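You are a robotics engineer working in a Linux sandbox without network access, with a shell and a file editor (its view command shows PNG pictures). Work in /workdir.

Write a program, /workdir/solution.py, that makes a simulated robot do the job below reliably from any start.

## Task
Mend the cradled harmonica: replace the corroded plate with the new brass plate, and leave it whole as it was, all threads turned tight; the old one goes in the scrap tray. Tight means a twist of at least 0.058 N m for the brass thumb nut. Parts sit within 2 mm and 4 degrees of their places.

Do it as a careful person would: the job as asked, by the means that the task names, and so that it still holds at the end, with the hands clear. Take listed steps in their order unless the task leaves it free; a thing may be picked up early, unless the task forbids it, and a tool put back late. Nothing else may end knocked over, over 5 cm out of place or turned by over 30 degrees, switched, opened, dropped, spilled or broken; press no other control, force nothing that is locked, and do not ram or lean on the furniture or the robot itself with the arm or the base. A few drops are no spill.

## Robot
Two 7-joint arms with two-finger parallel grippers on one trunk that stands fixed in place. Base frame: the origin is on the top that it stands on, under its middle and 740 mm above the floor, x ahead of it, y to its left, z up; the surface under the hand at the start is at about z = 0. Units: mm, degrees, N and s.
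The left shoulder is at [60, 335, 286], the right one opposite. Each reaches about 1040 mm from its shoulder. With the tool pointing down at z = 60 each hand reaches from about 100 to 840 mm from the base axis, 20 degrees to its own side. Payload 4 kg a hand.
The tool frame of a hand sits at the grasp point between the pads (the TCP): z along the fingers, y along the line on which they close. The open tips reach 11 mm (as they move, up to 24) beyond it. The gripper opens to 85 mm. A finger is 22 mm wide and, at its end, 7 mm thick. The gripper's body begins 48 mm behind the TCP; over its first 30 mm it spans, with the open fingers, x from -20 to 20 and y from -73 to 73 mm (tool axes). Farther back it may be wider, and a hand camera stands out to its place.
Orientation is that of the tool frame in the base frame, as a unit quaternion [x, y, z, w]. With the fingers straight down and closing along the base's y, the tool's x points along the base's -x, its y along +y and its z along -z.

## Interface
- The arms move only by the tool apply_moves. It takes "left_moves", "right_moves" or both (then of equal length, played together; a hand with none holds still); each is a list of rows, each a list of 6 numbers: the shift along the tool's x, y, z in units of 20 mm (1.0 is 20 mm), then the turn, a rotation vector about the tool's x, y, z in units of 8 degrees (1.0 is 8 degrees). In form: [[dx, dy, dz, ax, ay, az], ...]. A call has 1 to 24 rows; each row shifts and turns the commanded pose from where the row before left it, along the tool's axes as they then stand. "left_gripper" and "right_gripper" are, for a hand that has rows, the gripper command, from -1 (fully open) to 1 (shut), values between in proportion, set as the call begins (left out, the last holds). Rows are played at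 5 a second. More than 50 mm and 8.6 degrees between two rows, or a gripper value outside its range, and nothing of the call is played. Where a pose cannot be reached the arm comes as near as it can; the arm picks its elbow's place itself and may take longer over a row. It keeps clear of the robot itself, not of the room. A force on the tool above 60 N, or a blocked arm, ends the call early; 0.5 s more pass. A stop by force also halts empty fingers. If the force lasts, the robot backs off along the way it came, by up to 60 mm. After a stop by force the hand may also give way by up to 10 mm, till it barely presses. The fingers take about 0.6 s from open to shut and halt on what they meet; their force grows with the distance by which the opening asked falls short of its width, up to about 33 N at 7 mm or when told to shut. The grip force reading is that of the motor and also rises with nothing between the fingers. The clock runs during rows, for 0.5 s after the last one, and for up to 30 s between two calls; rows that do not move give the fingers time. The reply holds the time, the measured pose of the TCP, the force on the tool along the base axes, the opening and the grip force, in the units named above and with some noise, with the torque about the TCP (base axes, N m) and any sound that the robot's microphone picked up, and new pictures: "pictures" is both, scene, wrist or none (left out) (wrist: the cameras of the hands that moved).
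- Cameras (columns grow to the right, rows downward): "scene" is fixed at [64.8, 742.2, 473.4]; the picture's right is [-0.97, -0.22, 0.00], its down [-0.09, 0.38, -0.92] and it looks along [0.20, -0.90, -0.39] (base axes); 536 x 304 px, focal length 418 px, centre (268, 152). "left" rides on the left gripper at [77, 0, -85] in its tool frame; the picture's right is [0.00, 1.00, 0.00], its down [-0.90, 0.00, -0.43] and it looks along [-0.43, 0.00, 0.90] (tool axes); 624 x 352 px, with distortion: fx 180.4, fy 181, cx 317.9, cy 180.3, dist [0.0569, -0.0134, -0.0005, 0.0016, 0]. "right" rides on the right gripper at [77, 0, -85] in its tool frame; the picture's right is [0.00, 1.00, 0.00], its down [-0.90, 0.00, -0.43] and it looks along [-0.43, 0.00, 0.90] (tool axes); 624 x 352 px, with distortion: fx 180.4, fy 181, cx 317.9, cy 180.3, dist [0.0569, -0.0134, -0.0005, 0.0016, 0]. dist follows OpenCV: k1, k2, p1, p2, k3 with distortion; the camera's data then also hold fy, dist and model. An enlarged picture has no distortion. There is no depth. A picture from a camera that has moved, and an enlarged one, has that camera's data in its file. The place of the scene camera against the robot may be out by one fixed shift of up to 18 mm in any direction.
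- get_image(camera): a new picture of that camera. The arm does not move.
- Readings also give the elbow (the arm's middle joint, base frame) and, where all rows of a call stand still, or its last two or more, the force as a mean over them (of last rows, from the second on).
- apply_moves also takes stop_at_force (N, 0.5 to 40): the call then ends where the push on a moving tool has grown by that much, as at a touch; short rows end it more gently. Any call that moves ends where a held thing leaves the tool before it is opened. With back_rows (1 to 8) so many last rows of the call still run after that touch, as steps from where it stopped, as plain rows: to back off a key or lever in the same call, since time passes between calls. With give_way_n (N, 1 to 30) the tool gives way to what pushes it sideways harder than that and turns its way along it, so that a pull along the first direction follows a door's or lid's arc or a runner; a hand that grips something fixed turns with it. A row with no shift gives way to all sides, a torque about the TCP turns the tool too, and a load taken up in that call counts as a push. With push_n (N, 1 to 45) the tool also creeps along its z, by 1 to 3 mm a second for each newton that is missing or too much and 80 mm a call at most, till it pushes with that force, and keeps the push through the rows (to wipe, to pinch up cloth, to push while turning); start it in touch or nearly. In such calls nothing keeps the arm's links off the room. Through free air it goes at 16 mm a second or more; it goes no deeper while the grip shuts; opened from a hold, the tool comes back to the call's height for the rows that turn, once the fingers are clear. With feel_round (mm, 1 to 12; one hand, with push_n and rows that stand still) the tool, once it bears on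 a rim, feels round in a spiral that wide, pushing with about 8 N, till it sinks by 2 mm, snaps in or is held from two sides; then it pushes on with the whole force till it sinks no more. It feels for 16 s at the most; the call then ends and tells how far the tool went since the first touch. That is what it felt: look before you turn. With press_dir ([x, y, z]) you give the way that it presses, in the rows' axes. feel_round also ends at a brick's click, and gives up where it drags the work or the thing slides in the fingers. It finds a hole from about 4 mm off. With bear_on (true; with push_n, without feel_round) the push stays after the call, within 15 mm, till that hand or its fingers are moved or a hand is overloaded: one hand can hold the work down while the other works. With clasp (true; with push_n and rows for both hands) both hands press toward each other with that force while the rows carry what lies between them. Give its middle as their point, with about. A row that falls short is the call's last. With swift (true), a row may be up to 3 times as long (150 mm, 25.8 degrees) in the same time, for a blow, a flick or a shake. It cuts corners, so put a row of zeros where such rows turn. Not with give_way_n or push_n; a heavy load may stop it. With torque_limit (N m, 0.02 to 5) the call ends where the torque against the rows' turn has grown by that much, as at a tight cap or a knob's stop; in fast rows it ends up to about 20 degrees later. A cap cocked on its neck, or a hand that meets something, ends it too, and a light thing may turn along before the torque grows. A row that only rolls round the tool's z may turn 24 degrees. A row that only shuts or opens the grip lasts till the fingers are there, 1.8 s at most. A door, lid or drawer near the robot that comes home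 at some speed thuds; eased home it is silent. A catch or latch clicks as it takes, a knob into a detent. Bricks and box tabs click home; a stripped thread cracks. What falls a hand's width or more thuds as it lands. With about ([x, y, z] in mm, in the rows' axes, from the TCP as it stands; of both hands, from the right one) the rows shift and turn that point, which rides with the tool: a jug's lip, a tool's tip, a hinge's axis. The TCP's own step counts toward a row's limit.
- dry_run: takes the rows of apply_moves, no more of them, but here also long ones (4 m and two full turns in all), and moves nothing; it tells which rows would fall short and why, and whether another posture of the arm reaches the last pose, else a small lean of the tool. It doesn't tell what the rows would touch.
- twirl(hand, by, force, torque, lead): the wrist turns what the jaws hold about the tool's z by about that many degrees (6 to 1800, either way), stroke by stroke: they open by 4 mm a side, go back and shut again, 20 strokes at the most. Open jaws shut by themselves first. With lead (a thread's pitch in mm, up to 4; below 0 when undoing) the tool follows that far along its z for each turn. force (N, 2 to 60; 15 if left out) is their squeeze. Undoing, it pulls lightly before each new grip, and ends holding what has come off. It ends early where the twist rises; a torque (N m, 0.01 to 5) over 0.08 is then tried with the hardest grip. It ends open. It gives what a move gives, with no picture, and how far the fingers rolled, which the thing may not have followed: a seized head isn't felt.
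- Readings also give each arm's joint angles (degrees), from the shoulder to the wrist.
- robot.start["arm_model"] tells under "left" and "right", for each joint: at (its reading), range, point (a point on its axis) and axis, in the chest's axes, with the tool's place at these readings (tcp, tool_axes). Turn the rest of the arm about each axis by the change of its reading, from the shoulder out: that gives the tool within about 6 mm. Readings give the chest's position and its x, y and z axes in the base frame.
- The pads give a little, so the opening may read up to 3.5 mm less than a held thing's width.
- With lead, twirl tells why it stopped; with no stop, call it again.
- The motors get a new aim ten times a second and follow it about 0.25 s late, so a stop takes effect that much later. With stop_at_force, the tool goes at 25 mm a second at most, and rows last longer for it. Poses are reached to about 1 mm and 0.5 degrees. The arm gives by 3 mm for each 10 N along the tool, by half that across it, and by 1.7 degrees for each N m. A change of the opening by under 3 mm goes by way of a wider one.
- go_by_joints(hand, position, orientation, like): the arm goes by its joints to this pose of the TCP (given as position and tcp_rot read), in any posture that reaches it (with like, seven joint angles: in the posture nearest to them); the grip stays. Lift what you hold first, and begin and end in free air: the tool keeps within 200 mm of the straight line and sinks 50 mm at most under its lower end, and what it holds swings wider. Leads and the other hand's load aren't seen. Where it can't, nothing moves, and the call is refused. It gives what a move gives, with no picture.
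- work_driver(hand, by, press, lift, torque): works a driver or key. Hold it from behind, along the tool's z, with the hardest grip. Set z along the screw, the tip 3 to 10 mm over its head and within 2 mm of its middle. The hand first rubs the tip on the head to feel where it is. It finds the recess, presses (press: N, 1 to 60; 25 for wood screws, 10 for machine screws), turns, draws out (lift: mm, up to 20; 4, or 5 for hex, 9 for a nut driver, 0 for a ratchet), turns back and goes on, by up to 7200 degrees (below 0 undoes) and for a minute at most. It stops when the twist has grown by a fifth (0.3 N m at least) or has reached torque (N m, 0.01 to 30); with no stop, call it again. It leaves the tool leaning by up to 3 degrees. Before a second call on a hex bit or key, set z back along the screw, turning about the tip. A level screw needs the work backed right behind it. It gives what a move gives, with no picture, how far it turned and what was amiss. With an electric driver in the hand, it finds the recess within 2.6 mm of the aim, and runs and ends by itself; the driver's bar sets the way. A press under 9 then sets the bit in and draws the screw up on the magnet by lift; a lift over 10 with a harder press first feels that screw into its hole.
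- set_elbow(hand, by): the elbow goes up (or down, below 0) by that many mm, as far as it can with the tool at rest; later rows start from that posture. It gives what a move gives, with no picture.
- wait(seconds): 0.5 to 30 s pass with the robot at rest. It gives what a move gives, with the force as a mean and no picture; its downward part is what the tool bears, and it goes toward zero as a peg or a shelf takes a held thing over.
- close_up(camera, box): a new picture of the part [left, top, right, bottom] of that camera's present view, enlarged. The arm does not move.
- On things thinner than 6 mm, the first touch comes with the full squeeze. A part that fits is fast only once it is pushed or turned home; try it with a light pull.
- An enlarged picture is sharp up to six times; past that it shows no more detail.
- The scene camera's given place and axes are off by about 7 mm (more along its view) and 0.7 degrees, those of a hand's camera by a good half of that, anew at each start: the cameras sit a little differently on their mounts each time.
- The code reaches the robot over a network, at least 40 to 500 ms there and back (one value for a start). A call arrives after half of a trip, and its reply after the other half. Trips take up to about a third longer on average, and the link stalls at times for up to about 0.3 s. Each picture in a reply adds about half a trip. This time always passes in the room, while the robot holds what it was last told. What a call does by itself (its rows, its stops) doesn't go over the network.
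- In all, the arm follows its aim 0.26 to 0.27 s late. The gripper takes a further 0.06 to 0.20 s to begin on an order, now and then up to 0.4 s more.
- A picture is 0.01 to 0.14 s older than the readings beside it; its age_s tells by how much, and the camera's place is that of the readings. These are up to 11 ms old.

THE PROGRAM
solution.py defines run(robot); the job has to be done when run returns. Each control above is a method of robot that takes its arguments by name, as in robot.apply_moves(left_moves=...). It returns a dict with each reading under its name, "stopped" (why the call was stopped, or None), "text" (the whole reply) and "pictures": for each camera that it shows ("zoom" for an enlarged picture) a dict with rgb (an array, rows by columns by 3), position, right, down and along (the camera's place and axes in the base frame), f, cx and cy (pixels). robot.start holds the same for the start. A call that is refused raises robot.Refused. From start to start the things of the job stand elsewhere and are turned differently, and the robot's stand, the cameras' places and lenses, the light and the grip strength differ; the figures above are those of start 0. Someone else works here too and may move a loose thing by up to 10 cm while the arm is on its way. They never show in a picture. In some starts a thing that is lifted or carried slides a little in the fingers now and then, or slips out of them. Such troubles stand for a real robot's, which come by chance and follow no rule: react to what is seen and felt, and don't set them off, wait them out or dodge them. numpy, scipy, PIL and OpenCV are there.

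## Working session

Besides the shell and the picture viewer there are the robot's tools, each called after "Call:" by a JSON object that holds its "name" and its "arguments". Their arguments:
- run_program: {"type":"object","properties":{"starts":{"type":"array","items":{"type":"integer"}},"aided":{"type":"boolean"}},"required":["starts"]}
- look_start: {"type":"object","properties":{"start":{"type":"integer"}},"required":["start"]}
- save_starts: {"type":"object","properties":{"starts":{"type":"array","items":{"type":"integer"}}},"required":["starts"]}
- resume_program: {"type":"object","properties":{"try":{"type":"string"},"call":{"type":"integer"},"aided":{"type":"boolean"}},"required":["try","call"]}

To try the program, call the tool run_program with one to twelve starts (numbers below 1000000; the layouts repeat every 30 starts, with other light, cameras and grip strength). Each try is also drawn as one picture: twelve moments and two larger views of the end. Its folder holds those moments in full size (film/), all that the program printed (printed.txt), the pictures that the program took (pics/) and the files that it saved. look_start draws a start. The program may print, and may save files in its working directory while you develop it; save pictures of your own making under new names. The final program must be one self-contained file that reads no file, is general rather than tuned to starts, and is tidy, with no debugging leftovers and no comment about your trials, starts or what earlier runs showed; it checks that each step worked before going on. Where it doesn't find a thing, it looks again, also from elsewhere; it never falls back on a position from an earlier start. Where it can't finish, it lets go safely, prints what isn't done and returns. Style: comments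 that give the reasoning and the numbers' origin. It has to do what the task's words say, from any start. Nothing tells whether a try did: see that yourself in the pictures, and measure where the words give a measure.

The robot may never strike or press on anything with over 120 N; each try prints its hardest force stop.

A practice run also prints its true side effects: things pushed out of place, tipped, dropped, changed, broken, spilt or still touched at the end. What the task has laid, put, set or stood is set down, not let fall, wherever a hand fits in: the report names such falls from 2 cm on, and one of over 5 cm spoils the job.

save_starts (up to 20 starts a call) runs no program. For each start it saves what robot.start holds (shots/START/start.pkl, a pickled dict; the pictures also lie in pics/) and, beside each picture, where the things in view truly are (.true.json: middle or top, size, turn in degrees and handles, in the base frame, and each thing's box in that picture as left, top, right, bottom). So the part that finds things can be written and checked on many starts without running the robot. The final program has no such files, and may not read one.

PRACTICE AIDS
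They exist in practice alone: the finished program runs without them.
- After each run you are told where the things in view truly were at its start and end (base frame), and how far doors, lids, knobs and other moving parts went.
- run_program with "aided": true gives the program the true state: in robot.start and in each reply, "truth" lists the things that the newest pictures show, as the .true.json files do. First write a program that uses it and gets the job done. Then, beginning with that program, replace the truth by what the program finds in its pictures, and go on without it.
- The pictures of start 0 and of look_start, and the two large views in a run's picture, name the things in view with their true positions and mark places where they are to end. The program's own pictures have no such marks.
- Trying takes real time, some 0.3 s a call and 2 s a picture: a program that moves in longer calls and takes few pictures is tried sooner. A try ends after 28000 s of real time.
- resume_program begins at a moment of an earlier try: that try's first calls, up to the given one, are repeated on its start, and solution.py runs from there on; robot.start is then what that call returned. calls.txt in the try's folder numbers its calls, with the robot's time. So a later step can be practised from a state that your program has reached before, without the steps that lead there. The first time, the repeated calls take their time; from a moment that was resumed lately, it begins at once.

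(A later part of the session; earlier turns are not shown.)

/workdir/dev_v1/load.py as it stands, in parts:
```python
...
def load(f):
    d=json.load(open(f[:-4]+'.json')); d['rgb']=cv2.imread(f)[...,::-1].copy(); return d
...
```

View /workdir/runs/026_start12/film.png

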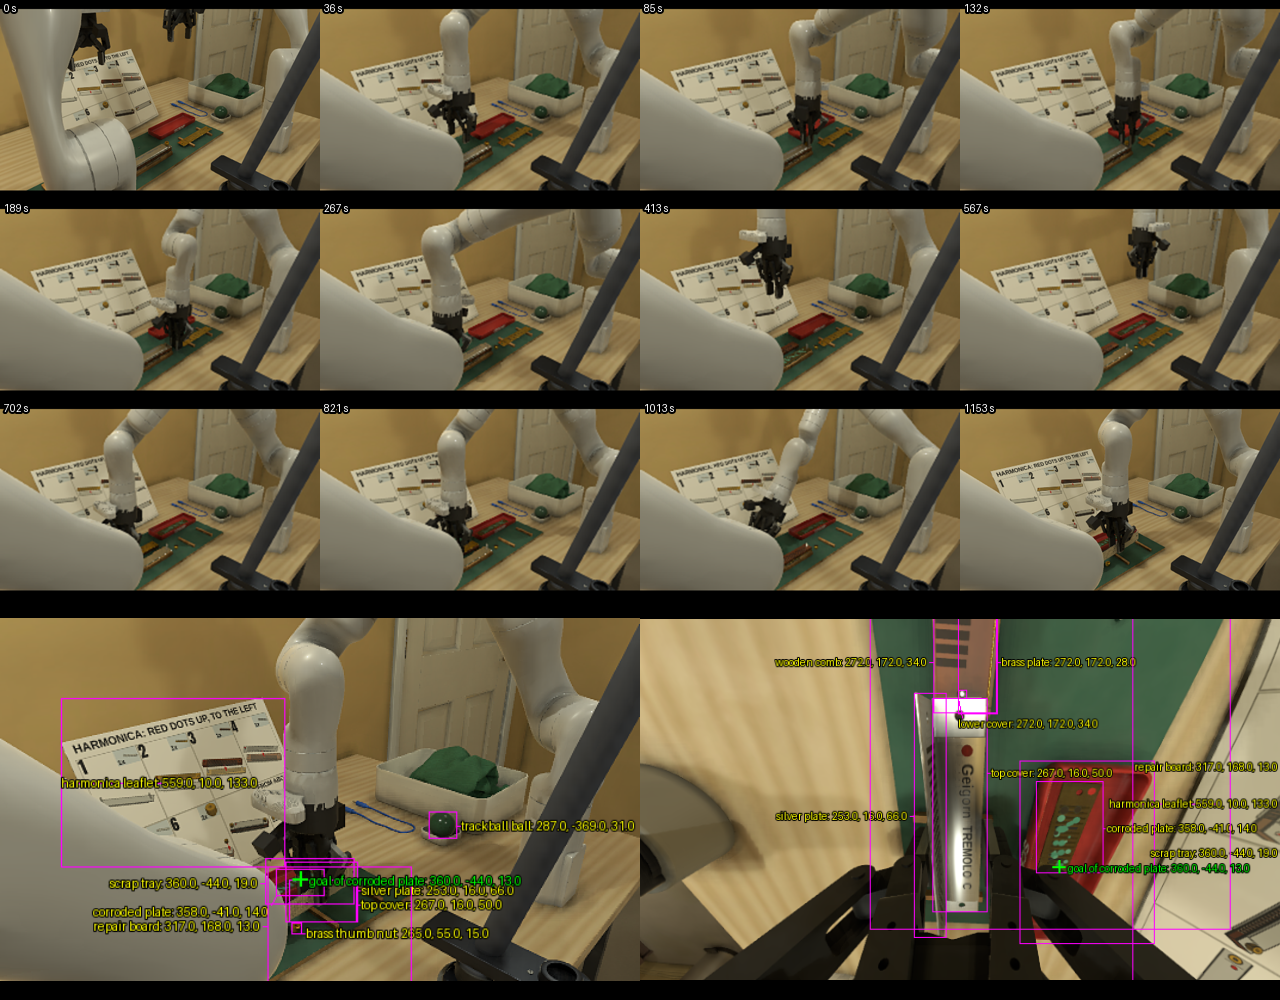

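```bash
cd /workdir && grep -vE "^  #|JUMP white|^TRUE" runs/026_start12/log.txt | cut -c1-260 | sed -n 1,110p; ls runs/026_start12/pics | wc -l
```

```text
boxes brass [('0.94', array([ 255. , -172.8,   18.8]), 90.0)]
boxes red [('0.93', array([ 358.2, -169.2,   25. ]), 91.0)]
boxes metal [('0.83', array([256.8,  39.6,  42. ]), 90.0), ('0.69', array([256.8,  60.6,  42. ]), 91.0)]
boxes metal [('0.86', array([259.8,  42.6,  44. ]), 90.0)]
ring (2.25, 6.6) score 0.96 at [261.15 114.4   52.2 ] from [259.8 115.6  52.2]
ring (2.25, 6.6) score 0.96 at [261.19 114.15  52.2 ] from [261.19 114.45  52.2 ]
ring (2.25, 6.6) score 0.88 at [260.82 114.15  52.2 ] from [261.12 114.3   52.2 ]
ring (2.25, 6.6) score 0.89 at [261.81 123.59  52.2 ] from [261.06 114.29  52.2 ]
ring (2.25, 6.6) score 0.92 at [266.36 118.11  52.2 ] from [266.21 118.56  52.2 ]
ring (2.25, 6.6) score 0.95 at [265.7  118.69  52.2 ] from [266.15 118.39  52.2 ]
ring (2.25, 6.6) score 0.87 at [266.14 118.47  52.2 ] from [266.14 118.47  52.2 ]
ring (2.25, 6.6) score 0.97 at [265.83 118.47  52.2 ] from [266.13 118.47  52.2 ]
mount [ 5.01  4.59  1.42 -0.06 -0.32 -0.11] nut [266.11 118.48  52.2 ] misfit 0.24
ring (2.25, 6.6) score 0.96 at [266.26 -27.52  52.2 ] from [266.11 -27.52  52.2 ]
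ring (2.25, 6.6) score 0.97 at [266.41 118.33  52.2 ] from [266.11 118.48  52.2 ]
studs [266.33 118.53  47.5  266.3  -27.36  47.5 ] dots {1: 0.2853548526763916, 0: 0.8935166001319885}
boxes brass [('0.92', array([ 259.8, -171.6,   18.8]), 90.0)]
claim Place(centre=array([324.82,  45.59,   9.  ]), heading=np.float64(89.98907253593609), pitch=0.0) 0.0
claim Place(centre=array([375.82,  92.09,   9.  ]), heading=np.float64(89.98907253593609), pitch=0.0) 0.0
claim Place(centre=array([266.32, 165.59,   9.  ]), heading=np.float64(89.98907253593609), pitch=0.0) 0.0
claim Place(centre=array([266.32, -68.41,   9.  ]), heading=np.float64(89.98907253593609), pitch=0.0) 0.0
felt 8.9
ring (2.25, 6.6) score 0.94 at [266.6  -27.66  54.2 ] from [266.3  -27.36  54.2 ]
set down right nut -0.4
ring (2.25, 6.6) score 0.94 at [265.88 118.53  54.2 ] from [266.33 118.53  54.2 ]
set down left nut 0.2
ring (1.0, 2.0) score 0.80 at [266.73 -27.9   47.5 ] from [266.28 -27.6   47.5 ]
ring (1.0, 2.0) score 0.72 at [265.67 117.89  47.5 ] from [266.12 118.49  47.5 ]
studs [265.78 118.02  47.5  266.55 -27.83  47.5 ] 145.854
grasp top cover 28.0 shift [-0.19 -0.23 24.4 ] lean 0.0
ring [2.55] score 0.97 at [265.25 117.95  52.6 ] from [265.85 117.8   52.6 ]
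ring [2.55] score 0.91 at [265.63 -27.45  52.6 ] from [266.68 -28.2   52.6 ]
in hand [ 73.27  -0.51  23.4  -72.5   -1.07  23.4 ] span 145.77
set down top cover 0.4
ring (1.0, 2.0) score 0.79 at [266.25 -28.13  47.5 ] from [266.55 -27.83  47.5 ]
ring (1.0, 2.0) score 0.83 at [266.08 117.72  47.5 ] from [265.78 118.02  47.5 ]
studs [265.91 117.95  47.5  266.15 -27.95  47.5 ] 145.908
grasp silver plate 29.9 shift [ 0.2  -0.47 20.  ] lean 0.0
ring [2.55] score 0.99 at [265.76 117.55  54.61] from [266.66 117.85  54.61]
ring [2.55] score 0.90 at [265.34 -28.75  54.19] from [266.24 -28.15  54.19]
in hand [ 72.67  -0.82  18.2  -73.77  -0.89  18.2 ] span 146.444
set down silver plate 1.1
ring (1.0, 2.0) score 0.80 at [266.15 -27.95  47.5 ] from [266.15 -27.95  47.5 ]
ring (1.0, 2.0) score 0.81 at [265.61 117.95  47.5 ] from [265.91 117.95  47.5 ]
studs [265.52 118.06  47.5  266.01 -27.87  47.5 ] 145.926
grasp comb 27.8 shift [ 0.1   0.06 25.7 ] lean 0.0
ring [2.55] score 0.93 at [264.87 118.32  63.1 ] from [265.92 118.32  63.1 ]
ring [2.55] score 0.97 at [264.57 -27.53  62.9 ] from [265.92 -27.68  62.9 ]
in hand [ 72.86  -0.98  15.7  -72.83  -1.39  15.7 ] span 145.688
set down comb 0.2
boxes red [('0.95', array([ 364.09, -167.35,   29.  ]), 89.0)]
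ring (1.0, 2.0) score 0.85 at [265.71 -28.02  47.5 ] from [266.01 -27.87  47.5 ]
ring (1.0, 2.0) score 0.84 at [265.67 117.91  47.5 ] from [265.52 118.06  47.5 ]
studs [265.69 118.03  47.5  265.74 -27.91  47.5 ] 145.933
grasp corroded plate 30.0 shift [-0.16 -0.08 20.5 ] lean 0.0
ring [2.55] score 0.78 at [265.42 118.07  53.8 ] from [266.17 117.77  53.8 ]
ring [2.55] score 0.81 at [265.27 -27.63  54.  ] from [266.17 -28.23  54.  ]
in hand [ 73.4   -0.79  18.7  -72.23  -0.99  18.7 ] span 145.629
boxes red [('0.42', array([ 364.69, -161.15,   20.  ]), 90.0)]
set down corroded plate 12.2
ring [2.55] score 0.98 at [ 369.49 -221.55    4.  ] from [ 364.69 -234.15    5.8 ]
ring [2.55] score 0.98 at [ 371.22 -222.85   11.  ] from [ 369.45 -221.25    1.  ]
ring [2.55] score 0.99 at [370.99 -87.85  43.  ] from [364.69 -88.15   5.8 ]
ring [2.55] score 0.90 at [368.85 -86.57  21.  ] from [371.5  -85.97   1.  ]
measure corroded plate Place(centre=array([ 370.37, -154.63,   13.23]), heading=np.float64(89.19313366259644), pitch=np.float64(-0.17817252256849012)) span 136.101 dots [0.88 0.65]
boxes olive [('0.82', array([ 360.49, -159.95,   28.  ]), 90.0), ('0.67', array([ 360.49, -174.95,   28.  ]), 90.0), ('0.57', array([ 262.09, -170.15,   28.  ]), 90.0), ('0.63', array([ 362.3 , -146.56,   12.  ]), 89.0), ('0.48', array([ 259.53, -194.35,   12.
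ring [2.55] score 0.98 at [ 369.94 -221.7     4.  ] from [ 360.49 -232.95   29.8 ]
ring [2.55] score 0.98 at [ 370.69 -222.82   11.  ] from [ 370.07 -221.32    1.  ]
ring [2.55] score 0.99 at [370.39 -87.25  43.  ] from [360.49 -86.95  29.8 ]
ring [2.55] score 0.92 at [368.95 -86.67  21.  ] from [371.68 -86.13   1.  ]
measure corroded plate Place(centre=array([ 370.37, -154.51,   12.99]), heading=np.float64(89.28307060362886), pitch=np.float64(0.6173536506043407)) span 135.988 dots [0.88 0.64]
ring [2.55] score 0.92 at [ 361.69 -233.85   17.  ] from [ 360.49 -247.95   29.8 ]
ring [2.55] score 0.93 at [ 363.22 -233.37   11.  ] from [ 361.5  -232.17    1.  ]
ring [2.55] score 0.97 at [ 356.89 -111.1    56.  ] from [ 360.49 -101.95   29.8 ]
ring [2.55] score 0.80 at [ 355.37 -113.77   41.  ] from [ 353.61 -112.71    1.  ]
ring [2.55] score 0.98 at [ 369.28 -222.85    4.  ] from [ 361.03 -219.55   13.8 ]
ring [2.55] score 0.97 at [ 370.86 -222.6    11.  ] from [ 369.31 -222.82    1.  ]
ring [2.55] score 0.99 at [370.93 -84.82  43.  ] from [363.58 -73.57  13.8 ]
ring [2.55] score 0.86 at [368.97 -86.55  21.  ] from [371.77 -86.96   1.  ]
measure corroded plate Place(centre=array([ 370.22, -154.49,   13.29]), heading=np.float64(88.92415947099352), pitch=np.float64(-0.41594634081290743)) span 136.464 dots [0.91 0.74]
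boxes olive [('0.81', array([ 361.69, -155.15,   28.  ]), 90.0), ('0.75', array([ 362.13, -164.81,   44.  ]), 91.0), ('0.51', array([ 263.29, -167.15,   28.  ]), 90.0), ('0.62', array([ 361.25, -143.2 ,   12.  ]), 89.0), ('0.45', array([ 361.25, -121.05,   12.
ring [2.55] score 0.98 at [ 369.64 -221.85    4.  ] from [ 361.69 -228.15   29.8 ]
ring [2.55] score 0.97 at [ 371.12 -222.92   11.  ] from [ 369.72 -221.63    1.  ]
ring [2.55] score 0.99 at [370.54 -86.65  43.  ] from [361.69 -82.15  29.8 ]
ring [2.55] score 0.92 at [368.84 -86.66  21.  ] from [371.93 -86.43   1.  ]
measure corroded plate Place(centre=array([ 370.42, -154.54,   13.03]), heading=np.float64(89.1202452247069), pitch=np.float64(-0.1838851062345025)) span 136.124 dots [0.9  0.67]
ring [2.55] score 0.98 at [ 361.75 -233.45    4.  ] from [ 363.4 -237.8   45.8]
ring [2.55] score 0.94 at [ 361.21 -233.54   16.  ] from [ 361.58 -233.13    1.  ]
ring [2.55] score 0.99 at [370.01 -88.22  43.  ] from [360.86 -91.82  45.8 ]
ring [2.55] score 0.85 at [368.61 -86.72  21.  ] from [371.9  -85.39   1.  ]
measure corroded plate Place(centre=array([ 366.61, -160.06,   12.13]), heading=np.float64(86.35263957001052), pitch=np.float64(0.20127564692525995)) span 147.892 dots [0.89 0.48]
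ring (1.0, 2.0) score 0.82 at [265.59 -27.91  47.5 ] from [265.74 -27.91  47.5 ]
ring (1.0, 2.0) score 0.79 at [265.69 117.73  47.5 ] from [265.69 118.03  47.5 ]
studs [265.72 117.88  47.5  265.55 -27.93  47.5 ] 145.803
ring [2.55] score 0.99 at [ 261.15 -242.65    4.  ] from [ 259.8 -244.6   18.8]
ring [2.55] score 0.98 at [ 259.71 -241.67   16.  ] from [ 261.19 -242.63    1.  ]
ring [2.55] score 0.99 at [268.95 -96.05  43.  ] from [259.8 -98.6  18.8]
ring [2.55] score 0.95 at [269.61 -96.76  36.  ] from [270.38 -93.53   1.  ]
boxes brass [('0.85', array([ 258.6, -170.4,   28. ]), 90.0), ('0.78', array([ 260.69, -193.91,   12.  ]), 90.0), ('0.65', array([ 354.6, -159.6,   28. ]), 90.0), ('0.54', array([ 256.51, -153.11,   44.  ]), 90.0), ('0.59', array([ 256.51, -203.93,   44.  ]), 
ring [2.55] score 0.98 at [ 260.7 -243.1    4. ] from [ 258.6 -243.4   29.8]
ring [2.55] score 0.97 at [ 259.71 -242.07   16.  ] from [ 260.78 -243.14    1.  ]
ring [2.55] score 0.99 at [268.8 -95.9  43. ] from [258.6 -97.4  29.8]
ring [2.55] score 0.96 at [269.66 -96.45  36.  ] from [271.   -93.94   1.  ]
ring [2.55] score 0.60 at None from [ 260.69 -266.91   13.8 ]
ring [2.55] score 0.97 at [ 361.5  -233.65    4.  ] from [ 354.6 -232.6   29.8]
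ring [2.55] score 0.95 at [ 359.38 -233.94   21.  ] from [ 361.49 -233.58    1.  ]
ring [2.55] score 0.99 at [368.85 -87.35  43.  ] from [354.6 -86.6  29.8]
ring [2.55] score 0.91 at [369.1  -86.58  21.  ] from [372.5  -85.81   1.  ]
measure brass plate Place(centre=array([ 366.21, -160.18,   14.22]), heading=np.float64(86.16033528926323), pitch=np.float64(0.22947902315601526)) span 147.884 dots [0.92 0.49]
ring [2.55] score 0.98 at [324.35 -27.11  30.  ] from [324.8  -27.41  19.  ]
288
```

```bash
cd /workdir && ls runs/026_start12/pics | head -8; grep -E "close_up|get_image" runs/026_start12/log.txt | sed -n 28,62p | tr '\n' ';'; cat mont.py; cat dev/load.py
```

```text
000_left.json
000_left.png
000_right.json
000_right.png
000_scene.json
000_scene.png
006_right.json
006_right.png
  #224 get_image ;  #228 close_up [259, 0, 363, 98];  #230 close_up [262, 0, 366, 100];  #239 close_up [257, 55, 361, 127];  #240 close_up [260, 245, 364, 317];  #242 get_image ;  #253 close_up [260, 47, 364, 122];  #255 close_up [360, 41, 464, 125];  #257 close_up [260, 46, 364, 121];  #259 close_up [355, 39, 459, 123];  #263 get_image ;  #267 close_up [262, 39, 366, 122];  #269 close_up [355, 46, 459, 127];  #271 close_up [258, 41, 362, 123];  #274 close_up [359, 38, 463, 122];  #276 close_up [259, 38, 363, 122];  #278 close_up [358, 37, 462, 122];  #280 close_up [260, 39, 364, 121];  #283 close_up [358, 37, 462, 121];  #285 close_up [261, 50, 365, 125];  #287 close_up [356, 40, 460, 123];  #290 close_up [259, 44, 363, 121];  #292 close_up [358, 40, 462, 125];  #295 get_image ;  #298 close_up [261, 37, 365, 121];  #300 close_up [358, 43, 462, 126];  #302 close_up [260, 39, 364, 122];  #304 close_up [359, 36, 463, 121];  #306 close_up [261, 29, 365, 124];  #308 close_up [359, 33, 463, 118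];  #310 close_up [260, 30, 364, 124];  #312 close_up [359, 35, 463, 121];  #314 close_up [257, 0, 361, 100];  #316 close_up [257, 0, 361, 103];  #319 close_up [262, 50, 366, 127];import sys
from PIL import Image, ImageDraw
def mont(files,out,cols=2,rot=False,scale=1):
    ims=[Image.open(f).convert('RGB') for f in files]
    if rot: ims=[i.rotate(180) for i in ims]
    if scale!=1: ims=[i.resize((int(i.width*scale),int(i.height*scale)),Image.LANCZOS) for i in ims]
    w=max(i.width for i in ims);h=max(i.height for i in ims)
    W=Image.new('RGB',(w*cols,h*((len(ims)+cols-1)//cols)))
    for k,(i,f) in enumerate(zip(ims,files)):
        ImageDraw.Draw(i).text((3,3),'/'.join(f.split('/')[-3:]).replace('pics/',''),fill=(255,0,255))
        W.paste(i,(w*(k%cols),h*(k//cols)))
    W.save(out)
if __name__=='__main__':
    a=sys.argv[1:]; rot='-r' in a; a=[x for x in a if x!='-r']
    cols=2;scale=1
    if a[0].startswith('-c'): cols=int(a[0][2:]); a=a[1:]
    if a[0].startswith('-s'): scale=float(a[0][2:]); a=a[1:]
    mont(a[1:],a[0],cols,rot,scale)
import json,cv2,glob,numpy as np
def load(f):
    d=json.load(open(f[:-4]+'.json')); d['rgb']=cv2.imread(f)[...,::-1].copy(); return d
def zooms(d): return sorted(glob.glob(d+'/pics/*zoom.png'))
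def wides(d): return sorted(glob.glob(d+'/pics/*right.png'))
```

```bash
cd /workdir && P=runs/026_start12/pics; python3 mont.py -c4 -s0.6 /tmp/m.png $P/242_right.png $P/253_zoom.png $P/255_zoom.png $P/257_zoom.png $P/259_zoom.png $P/263_right.png $P/322_zoom.png $P/326_zoom.png $(ls $P/*zoom.png | awk -F/ '{split($NF,a,"_"); if (a[1]+0>402) print}' | head -4) $(ls $P/*zoom.png | awk -F/ '{split($NF,a,"_"); if (a[1]+0>640) print}' | head -4) 2>&1 | tail -3; ls $P/*zoom.png | sed 's/.*\///; s/_zoom.png//' | tr '\n' ' '
```

```text
    fp = builtins.open(filename, "rb")
FileNotFoundError: [Errno 2] No such file or directory: 'runs/026_start12/pics/242_right.png'
014 017 021 025 028 030 034 037 041 044 049 062 125 185 187 197 198 209 211 223 224 235 237 250 251 268 270 280 281 295 297 299 301 310 312 314 317 319 321 323 326 328 331 334 336 342 344 346 348 351 353 355 357 359 361 364 367 370 372 380 384 386 388 391 394 396 399 401 403 406 408 410 412 414 416 418 426 429 432 434 457 459 462 464 503 505 507 509 546 548 550 553 555 557 607 609 611 614 630 631 632 648 650 652 654 656 658 674 675 676 689 691 693 695 697 699 730 733 735 737 746 748 750 753 773 775 777 779 782 784 799 801 
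```

```bash
cd /workdir && P=runs/026_start12/pics; ls $P/*right.png | sed 's/.*\///; s/_right.png//' | tr '\n' ' '; python3 mont.py -c4 -s0.6 /tmp/m.png $P/295_zoom.png $P/297_zoom.png $P/299_zoom.png $P/301_zoom.png $P/380_zoom.png $P/384_zoom.png $P/386_zoom.png $P/388_zoom.png $P/457_zoom.png $P/459_zoom.png $P/462_zoom.png $P/464_zoom.png $P/693_zoom.png $P/695_zoom.png $P/697_zoom.png $P/699_zoom.png
```

```text
000 006 010 264 283 305 339 377 422 741 
```

View /tmp/m.png

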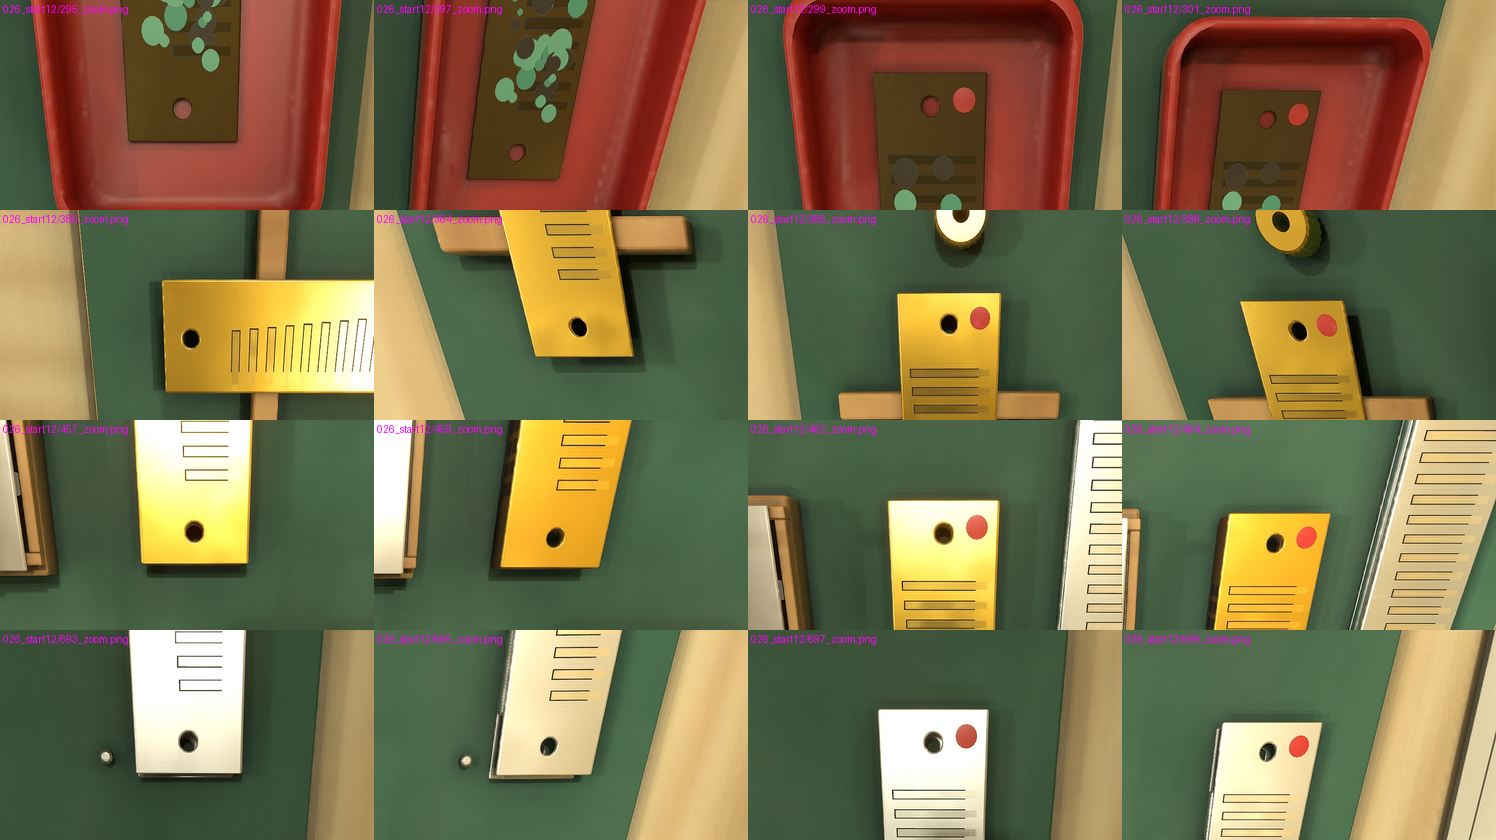

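```bash
cd /workdir && for s in 2 14; do echo == $s; grep -vE "^  #|JUMP white|^ring" runs/026_start$s/log.txt | cut -c1-210 | awk '/boxes red/{c++} c>=2' | head -32; done; grep -B3 -A1 "out of reach" runs/026_start2/log.txt | cut -c1-260 | head -14
```

```text
== 2
boxes red [('0.95', array([ 165.52, -182.09,   20.  ]), 84.0)]
studs [268.19 119.38  47.5  268.38 -26.73  47.5 ] 146.109
grasp corroded plate 30.2 shift [ 0.08  0.59 20.4 ] lean 0.0
TRUE corrp [268, 45, 53] y-90 t0 z[53, 54] | lowec [267, 46, 34] y-90 t0 z[21, 48] | woodc [327, 45, 14] y-90 t0 z[9, 19]
in hand [ 72.98   0.6   18.6  -72.29   0.7   18.6 ] span 145.273
boxes red [('0.40', array([ 166.01, -180.17,   23.  ]), 84.0)]
SETBACK scrap corroded plate the scrap tray isn't where it was
TRUE corrp [166, -181, 69] y-96 t12 z[52, 87]
set down corroded plate 2.6
boxes red [('0.94', array([ 166.14, -182.1 ,   20.  ]), 84.0)]
measure corroded plate Place(centre=array([334.9 ,  52.52,  18.92]), heading=np.float64(89.62795393903508), pitch=np.float64(-0.08609861275885695)) span 136.522 dots [0.83 0.25]
boxes olive [('0.66', array([325.7 ,  44.53,  28.  ]), 90.0), ('0.39', array([325.7 ,  15.73,  28.  ]), 89.0), ('0.42', array([323.55,  57.35,  44.  ]), 91.0), ('0.39', array([368.3 , -70.07,  28.  ]), 90.0), (
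measure corroded plate Place(centre=array([335.05,  52.47,  18.62]), heading=np.float64(89.56751279268173), pitch=np.float64(-0.2852091678770704)) span 136.215 dots [0.89 0.25]
boxes olive [('0.66', array([326.3 ,  47.53,  28.  ]), 90.0), ('0.45', array([326.22,  60.33,  12.  ]), 89.0), ('0.42', array([326.3 ,  27.13,  28.  ]), 91.0), ('0.34', array([268.7 ,  47.53,  28.  ]), 91.0), (
measure corroded plate Place(centre=array([335.39,  51.31,   6.37]), heading=np.float64(89.17656967391684), pitch=np.float64(-9.81259273125654)) span 136.276 dots [0.89 0.26]
boxes olive [('0.61', array([324.5 ,  38.53,  28.  ]), 91.0), ('0.39', array([366.5 , -74.27,  28.  ]), 90.0), ('0.36', array([267.5 ,  43.93,  28.  ]), 89.0), ('0.35', array([328.05,  21.45,  12.  ]), 89.0), (
measure corroded plate Place(centre=array([331.33,  46.89,  18.38]), heading=np.float64(86.7825322538599), pitch=np.float64(0.3984219259716058)) span 147.61 dots [0.84 0.27]
overlap 0 -12 0.376
overlap 35 -6 0.222
overlap -35 -30 5.265
grasp corroded plate 31.0 shift [-30.43  -0.08  22.4 ] lean -30
TRUE corrp [328, 45, 54] y-89 t0 z[54, 55] | lowec [267, 46, 34] y-90 t0 z[21, 48] | woodc [329, 46, 14] y-89 t0 z[9, 19]
boxes red [('0.28', array([ 165.61, -191.78,   20.  ]), 83.0)]
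SETBACK scrap corroded plate the scrap tray isn't where it was
TRUE corrp [163, -183, 53] y-91 t0 z[52, 54]
set down corroded plate -0.3
boxes red [('0.94', array([ 165.57, -182.15,   20.  ]), 84.0)]
measure corroded plate Place(centre=array([331.3 ,  47.03,  18.84]), heading=np.float64(90.84376910358063), pitch=np.float64(0.14230725510976158)) span 147.657 dots [0.83 0.25]
overlap 0 -12 6.276
grasp corroded plate 30.2 shift [ 1.99  1.37 20.9 ] lean -12
TRUE corrp [330, 46, 53] y-89 t0 z[52, 54] | woodc [330, 46, 14] y-90 t0 z[9, 19]
boxes red [('0.40', array([ 166.94, -180.25,   20.  ]), 85.0)]
== 14
boxes red [('0.96', array([133.29,  -3.16,  20.  ]), 82.0)]
studs [218.11 265.55  47.5  218.38 120.08  47.5 ] 145.47
grasp corroded plate 30.1 shift [ 0.78  0.24 19.9 ] lean 0.0
TRUE corrp [219, 193, 53] y-90 t0 z[52, 53] | woodc [276, 194, 14] y-90 t0 z[9, 19]
in hand [ 72.44   0.17  18.1  -72.26   0.23  18.1 ] span 144.706
boxes red [('0.38', array([134.33,  -2.14,  23.  ]), 82.0)]
SETBACK scrap corroded plate the scrap tray isn't where it was
TRUE corrp [134, -1, 53] y-98 t0 z[52, 54]
set down corroded plate -0.4
boxes red [('0.97', array([133.41,  -3.31,  20.  ]), 82.0)]
measure corroded plate Place(centre=array([284.8 , 200.53,  18.58]), heading=np.float64(89.67977157125833), pitch=np.float64(0.288482571576362)) span 136.349 dots [0.88 0.2 ]
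boxes olive [('0.75', array([274.02, 192.75,  28.  ]), 90.0), ('0.49', array([274.02, 207.75,  28.  ]), 91.0), ('0.46', array([274.02, 172.35,  28.  ]), 91.0), ('0.39', array([320.82, 238.95,  28.  ]), 90.0), (
measure corroded plate Place(centre=array([284.55, 200.4 ,  18.78]), heading=np.float64(89.65683866873908), pitch=np.float64(0.7484847939264554)) span 136.416 dots [0.94 0.2 ]
boxes olive [('0.75', array([275.82, 195.75,  28.  ]), 90.0), ('0.49', array([275.82, 209.55,  28.  ]), 90.0), ('0.53', array([276.06, 187.32,  44.  ]), 91.0), ('0.45', array([275.58, 232.17,  12.  ]), 90.0), (
measure corroded plate Place(centre=array([284.62, 200.24,  18.7 ]), heading=np.float64(89.48252637904542), pitch=np.float64(0.14559317988153495)) span 136.071 dots [0.94 0.2 ]
boxes olive [('0.71', array([272.82, 187.95,  28.  ]), 89.0), ('0.45', array([247.  , 336.74,  44.  ]), 178.0), ('0.51', array([257.71, 335.87,  44.  ]), 179.0), ('0.44', array([268.19, 164.24,  44.  ]), 91.0),
boxes olive [('0.79', array([272.82, 195.75,  28.  ]), 90.0), ('0.58', array([272.82, 210.75,  28.  ]), 91.0), ('0.59', array([268.16, 190.84,  44.  ]), 91.0), ('0.46', array([277.48, 228.66,  12.  ]), 91.0), (
measure corroded plate Place(centre=array([280.88, 194.91,  18.15]), heading=np.float64(86.80461000055334), pitch=np.float64(0.5989034540076594)) span 147.276 dots [0.9  0.24]
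overlap 0 0 0.5
overlap 35 0 0.3
overlap -35 0 1.0
overlap 60 0 0.4
overlap -60 0 5.2
grasp corroded plate 29.8 shift [-59.39  -0.33  20.1 ] lean 0
TRUE corrp [281, 195, 54] y-93 t0 z[53, 55] | woodc [279, 194, 14] y-91 t0 z[9, 19]
boxes red [('0.28', array([130.32, -26.48,  23.  ]), 82.0)]
SETBACK scrap corroded plate the scrap tray isn't where it was
TRUE corrp [133, -2, 52] y-98 t1 z[50, 53]
set down corroded plate 3.4
boxes red [('0.97', array([132.35,  -4.69,  20.  ]), 82.0)]
measure corroded plate Place(centre=array([284.78, 199.09,  19.45]), heading=np.float64(88.58373891171038), pitch=np.float64(-0.14620580704578104)) span 136.2 dots [0.88 0.27]
boxes olive [('0.75', array([275.82, 192.15,  28.  ]), 90.0), ('0.56', array([272.49, 202.73,  44.  ]), 89.0), ('0.46', array([274.62, 172.35,  28.  ]), 89.0), ('0.39', array([320.82, 238.95,  28.  ]), 90.0), (
  #445 t804 n6  p [ 243.8 -175.2   89.2] h180.0 F [-0.2  0.6  0. ] T [-0.04, 0.0, 0.02] w 20.2 g 0.1 
  #446 close_up [174, 51, 278, 129]
ring [2.55] score 0.98 at [ 167.28 -246.22    1.  ] from [ 167.28 -244.42    1.  ]
  #447 t806 n5  p [ 247.2 -105.8   88.8] h179.9 F [0.2 0.3 1.3] T [0.01, -0.01, 0.0] w 20.2 g 0.0 ['right hand out of reach, approached as far as the arm can: row 4 (row 4: joint 1 at its end (1 is at the shoulder); short by 13.0 mm and 0.0 degrees)']
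SETBACK scrap corroded plate a move was stopped (out of reach)
TRUE corrp [165, -182, 5] y-95 t0 z[4, 6]
--
  #495 t880 n5  p [ 243.9 -173.3   90.4] h180.2 F [-0.7  0.7 -0.4] T [-0.03, -0.03, 0.01] w 20.2 g 0.1 
  #496 close_up [173, 50, 277, 128]
ring [2.55] score 0.98 at [ 167.23 -245.88    1.  ] from [ 167.53 -244.38    1.  ]
  #497 t882 n5  p [ 248.9 -101.4   91.7] h179.7 F [0.8 0.1 0. ] T [-0.05, -0.03, 0.0] w 20.2 g 0.1 ['right hand out of reach, approached as far as the arm can: row 4 (row 4: joint 1 at its end (1 is at the shoulder); short by 9.0 mm and 1.0 degrees)']
SETBACK scrap corroded plate a move was stopped (out of reach)
TRUE 
--
```

```bash
cd /workdir && tail -3 runs/026_start2/calls.txt | cut -c1-300; python3 - <<'E'
import pickle
s=pickle.load(open('shots/0/start.pkl','rb'))
m=s['arm_model']['right']
for k,v in m.items(): print(k,v)
print(s.keys())
E
grep -E "^  #" runs/026_start2/log.txt | sed -n '385,447p' | cut -c1-90 | grep -v close_up | tail -42
```

```text
544 952.2 s apply_moves
545 952.4 s close_up
546 954.3 s apply_moves
at [25.97, 12.96, -16.38, 89.28, 3.7, 78.29, 137.32]
range [[-175.0, 175.0], [-126.0, 126.0], [-175.0, 175.0], [2.0, 145.0], [-175.0, 175.0], [-117.0, 117.0], [-175.0, 175.0]]
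point [[60.0, -330.0, -128.3], [62.4, -334.8, 0.0], [107.6, -319.9, 205.1], [145.7, -294.5, 410.5], [291.5, -151.3, 368.6], [367.6, -80.9, 347.1], [367.4, -80.7, 179.6]]
axis [[0.0, 0.0, 1.0], [-0.438, 0.899, 0.0], [-0.2017, -0.0982, -0.9745], [-0.6672, 0.7422, 0.0632], [-0.7195, -0.6641, 0.203], [-0.6782, 0.7349, 0.0], [0.0001, 0.0, 1.0]]
slides [False, False, False, False, False, False, False]
tcp [367.4, -80.7, 37.6]
tool_axes [[-1.0, -0.0004, 0.0001], [-0.0004, 1.0, 0.0], [-0.0001, 0.0, -1.0]]
dict_keys(['stopped', 'text', 'clock', 'left_position', 'left_tcp_rot', 'left_ft_force', 'left_torque', 'left_grip_width', 'left_grasp_force', 'left_joint angles', 'left_elbow', 'right_position', 'right_tcp_rot', 'right_ft_force', 'right_torque', 'right_grip_width', 'right_grasp_force', 'right_joint angles', 'right_elbow', 'chest position', 'chest axes', 'pictures', 'arm_model'])
  #393 t722 n3  p [ 166.  -179.4   47.7] h84.9 F [-0.5  0.   0.3] T [0.02, 0.0, 0.01] w 30
  #394 t724 n12 {'push_n': 2.5, 'press_': [0.20976040923007389, 0.0004479453506672365, 0.9
  #395 t728 n12 {'push_n': 2.5, 'press_': [0.20976040923007389, 0.0004479453506672365, 0.9
  #396 t731 n12 {'push_n': 2.5, 'press_': [0.20976040923007389, 0.0004479453506672365, 0.9
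  #397 t734 n12 {'push_n': 2.5, 'press_': [0.20976040923007389, 0.0004479453506672365, 0.9
  #398 t736 n2 {'right_': 0.18} p [ 165.5 -179.4   29.4] h84.9 F [-0.1 -0.1  0.2] T [0.02,
  #399 t737 n2  p [ 164.8 -178.8   39.3] h84.9 F [ 0.1  0.  -0.7] T [0.0, -0.03, 0.02] w 3
  #400 t738 n2 {'right_': 0.53} p [ 164.8 -178.8   39.2] h84.9 F [-0.  -0.1 -0. ] T [0.0, 
  #401 t740 n8  p [ 165.1 -178.3  149.5] h84.9 F [ 0.   1.  -0.7] T [-0.03, 0.03, 0.01] w 
  #402 t744 n15  p [ 238.3 -253.3  148.4] h180.2 F [-1.2  0.1  0.5] T [-0.02, -0.01, 0.0] 
  #404 t746 n5  p [ 242.9 -173.8  147.9] h180.2 F [ 0.9 -1.   0.2] T [0.0, 0.0, -0.01] w 2
  #405 t748 n5  p [ 243.9 -175.3   91.5] h180.2 F [0.1 0.  0.3] T [-0.01, 0.01, 0.01] w 20
  #407 t750 n4  p [ 250.7 -106.7   89.2] h180.2 F [0.2 0.4 0.6] T [0.0, -0.01, 0.03] w 20.
  #408 t751 n2  p [ 250.8 -107.3   89. ] h180.2 F [ 0.1 -0.5  0.5] T [0.0, 0.0, -0.01] w 2
  #410 t753 n4  p [ 250.4 -106.5   89.6] h89.4 F [-0.2  1.1 -0.4] T [-0.05, 0.03, 0.0] w 2
  #411 t755 n5  p [ 249.2 -184.8   88.7] h89.7 F [ 1.3 -0.8  0. ] T [0.0, -0.02, -0.02] w 
  #413 t758 n10  p [ 248.5 -183.7  234.7] h89.8 F [-0.2  0.  -0.4] T [-0.01, -0.01, -0.02]
  #414 t760 n4  p [ 248.6 -183.8  235.2] h180.1 F [-0.1  0.5 -1.3] T [-0.02, 0.01, -0.04] 
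  #415 t761 n3  p [ 202.4 -179.8  233.9] h179.8 F [ 0.3 -0.1  0.1] T [0.01, 0.01, -0.01] w
  #416 get_image 
  #417 t767 n5  p [ 235.4 -256.9  236.8] h179.9 F [-0.6 -0.5  0.3] T [0.0, -0.01, -0.04] w
  #418 t769 n7  p [ 234.3 -256.1  150.2] h179.9 F [-0.6  0.   0.6] T [-0.01, -0.01, 0.0] w
  #420 t771 n4  p [ 234.2 -182.5  150.1] h180.3 F [ 0.1  0.4 -0.2] T [0.03, -0.02, 0.02] w
  #421 t773 n6  p [ 236.  -184.1   88.6] h180.3 F [ 0.1  0.2 -0.6] T [0.02, 0.0, 0.01] w 2
  #423 t775 n4  p [ 249.7 -109.2   89.1] h179.8 F [-0.1  0.3  0.3] T [-0.02, 0.0, 0.01] w 
  #425 t778 n4  p [ 248.7 -110.2   89.6] h90.1 F [-0.2  0.5 -0.6] T [0.01, 0.02, -0.04] w 
  #426 t779 n5  p [ 249.6 -184.1   90.6] h90.3 F [ 0.3  0.5 -0.4] T [0.0, -0.01, 0.03] w 2
  #428 t781 n4  p [ 250.2 -184.8  151.2] h90.3 F [ 0.  -0.2  0.8] T [0.04, 0.0, 0.01] w 20
  #429 t783 n4  p [ 250.4 -184.8  149.4] h179.7 F [ 0.2  0.6 -0.5] T [0.0, 0.0, 0.01] w 20
  #430 t785 n5  p [ 231.9 -262.7  148.3] h179.7 F [-0.5  0.1  0.8] T [-0.01, 0.03, 0.02] w
  #432 t788 n5  p [ 236.1 -184.5  150.2] h180.2 F [-0.2 -0.9  0.3] T [-0.03, -0.01, 0.02] 
  #433 t789 n5  p [ 236.7 -185.4   89.3] h180.1 F [-0.1  0.9 -0.8] T [0.02, -0.02, 0.0] w 
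  #435 t791 n4  p [ 243.5 -118.5   87.9] h180.2 F [-0.3  0.5 -0.7] T [0.02, 0.02, -0.03] w
  #437 t794 n4  p [ 243.5 -118.2   89.4] h89.5 F [-0.3 -0.6 -0.1] T [0.0, 0.0, -0.02] w 20
  #438 t795 n4  p [ 248.7 -184.6   91.6] h89.8 F [ 0.1 -0.1  0.2] T [0.02, 0.01, 0.01] w 2
  #440 t797 n4  p [ 247.9 -184.2  151.8] h89.8 F [-0.5 -0.3  0.3] T [-0.01, 0.02, 0.0] w 2
  #441 t799 n4  p [ 248.7 -185.3  150.8] h180.2 F [-0.1 -1.2  0.1] T [0.0, 0.02, -0.02] w 
  #442 t800 n4  p [ 237.5 -236.1  151.7] h179.9 F [ 0.  -0.3  0.6] T [0.02, 0.04, 0.01] w 
  #444 t802 n4  p [ 244.8 -173.9  153.1] h180.0 F [-0.7  0.4  0.2] T [0.01, 0.02, 0.01] w 
  #445 t804 n6  p [ 243.8 -175.2   89.2] h180.0 F [-0.2  0.6  0. ] T [-0.04, 0.0, 0.02] w 
  #447 t806 n5  p [ 247.2 -105.8   88.8] h179.9 F [0.2 0.3 1.3] T [0.01, -0.01, 0.0] w 20.
  #448 t809 n10  p [ 247.  -105.2  235.8] h179.9 F [ 0.3 -0.1  0.1] T [0.02, 0.04, -0.01] 
```

```bash
cd /workdir && grep -E "^  #" runs/026_start12/log.txt | tail -9 | cut -c1-220; P=runs/026_start12/pics; python3 mont.py -c4 -s0.6 /tmp/m.png $P/197_zoom.png $P/198_zoom.png $P/223_zoom.png $P/224_zoom.png $P/250_zoom.png $P/251_zoom.png $P/280_zoom.png $P/281_zoom.png $P/283_right.png $P/305_right.png $P/648_zoom.png $P/652_zoom.png
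```

```text
  #734 t1141 n2 {'right_': 0.46} p [375.5  92.2  34. ] h88.8 F [-0.  -0.3  0.2] T [0.01, 0.0, 0.0] w 29.0 g 18.4 
  #735 t1142 n2  p [375.3  92.1  34. ] h88.8 F [-0.1 -0.1 -0.2] T [0.11, -0.06, 0.01] w 29.0 g 17.8 
  #736 t1144 n3 {'push_n': 3, 'press_': [0.0042248034917052035, -0.001458206406120472, -0.9999900122848897]} p [375.4  91.7  36.6] h88.8 F [-0.1  0.1 -0.6] T [-0.02, -0.01, -0.02] w 29.0 g 18.3 
  #737 t1145 n3 {'push_n': 3, 'press_': [0.0042248034917052035, -0.001458206406120472, -0.9999900122848897]} p [375.1  91.8  39.8] h88.8 F [-0.  -0.3 -0.6] T [-0.04, 0.02, -0.02] w 29.0 g 18.3 
  #738 t1146 n4  p [375.8  92.1  71.8] h88.8 F [ 0.5  0.8 -1.3] T [-0.01, 0.02, -0.01] w 29.0 g 18.6 
  #739 t1148 n7  p [264.9  26.5  71.5] h90.3 F [ 0.4 -0.1 -0.5] T [-0.03, 0.0, -0.01] w 29.0 g 18.0 
  #740 close_up [251, 0, 371, 102]
  #741 t1151 n7  p [ 265.4 -124.6   73.6] h90.2 F [-0.2  0.6 -0.7] T [0.01, 0.02, -0.02] w 29.0 g 18.5 
  #742 close_up [249, 0, 370, 92]
```

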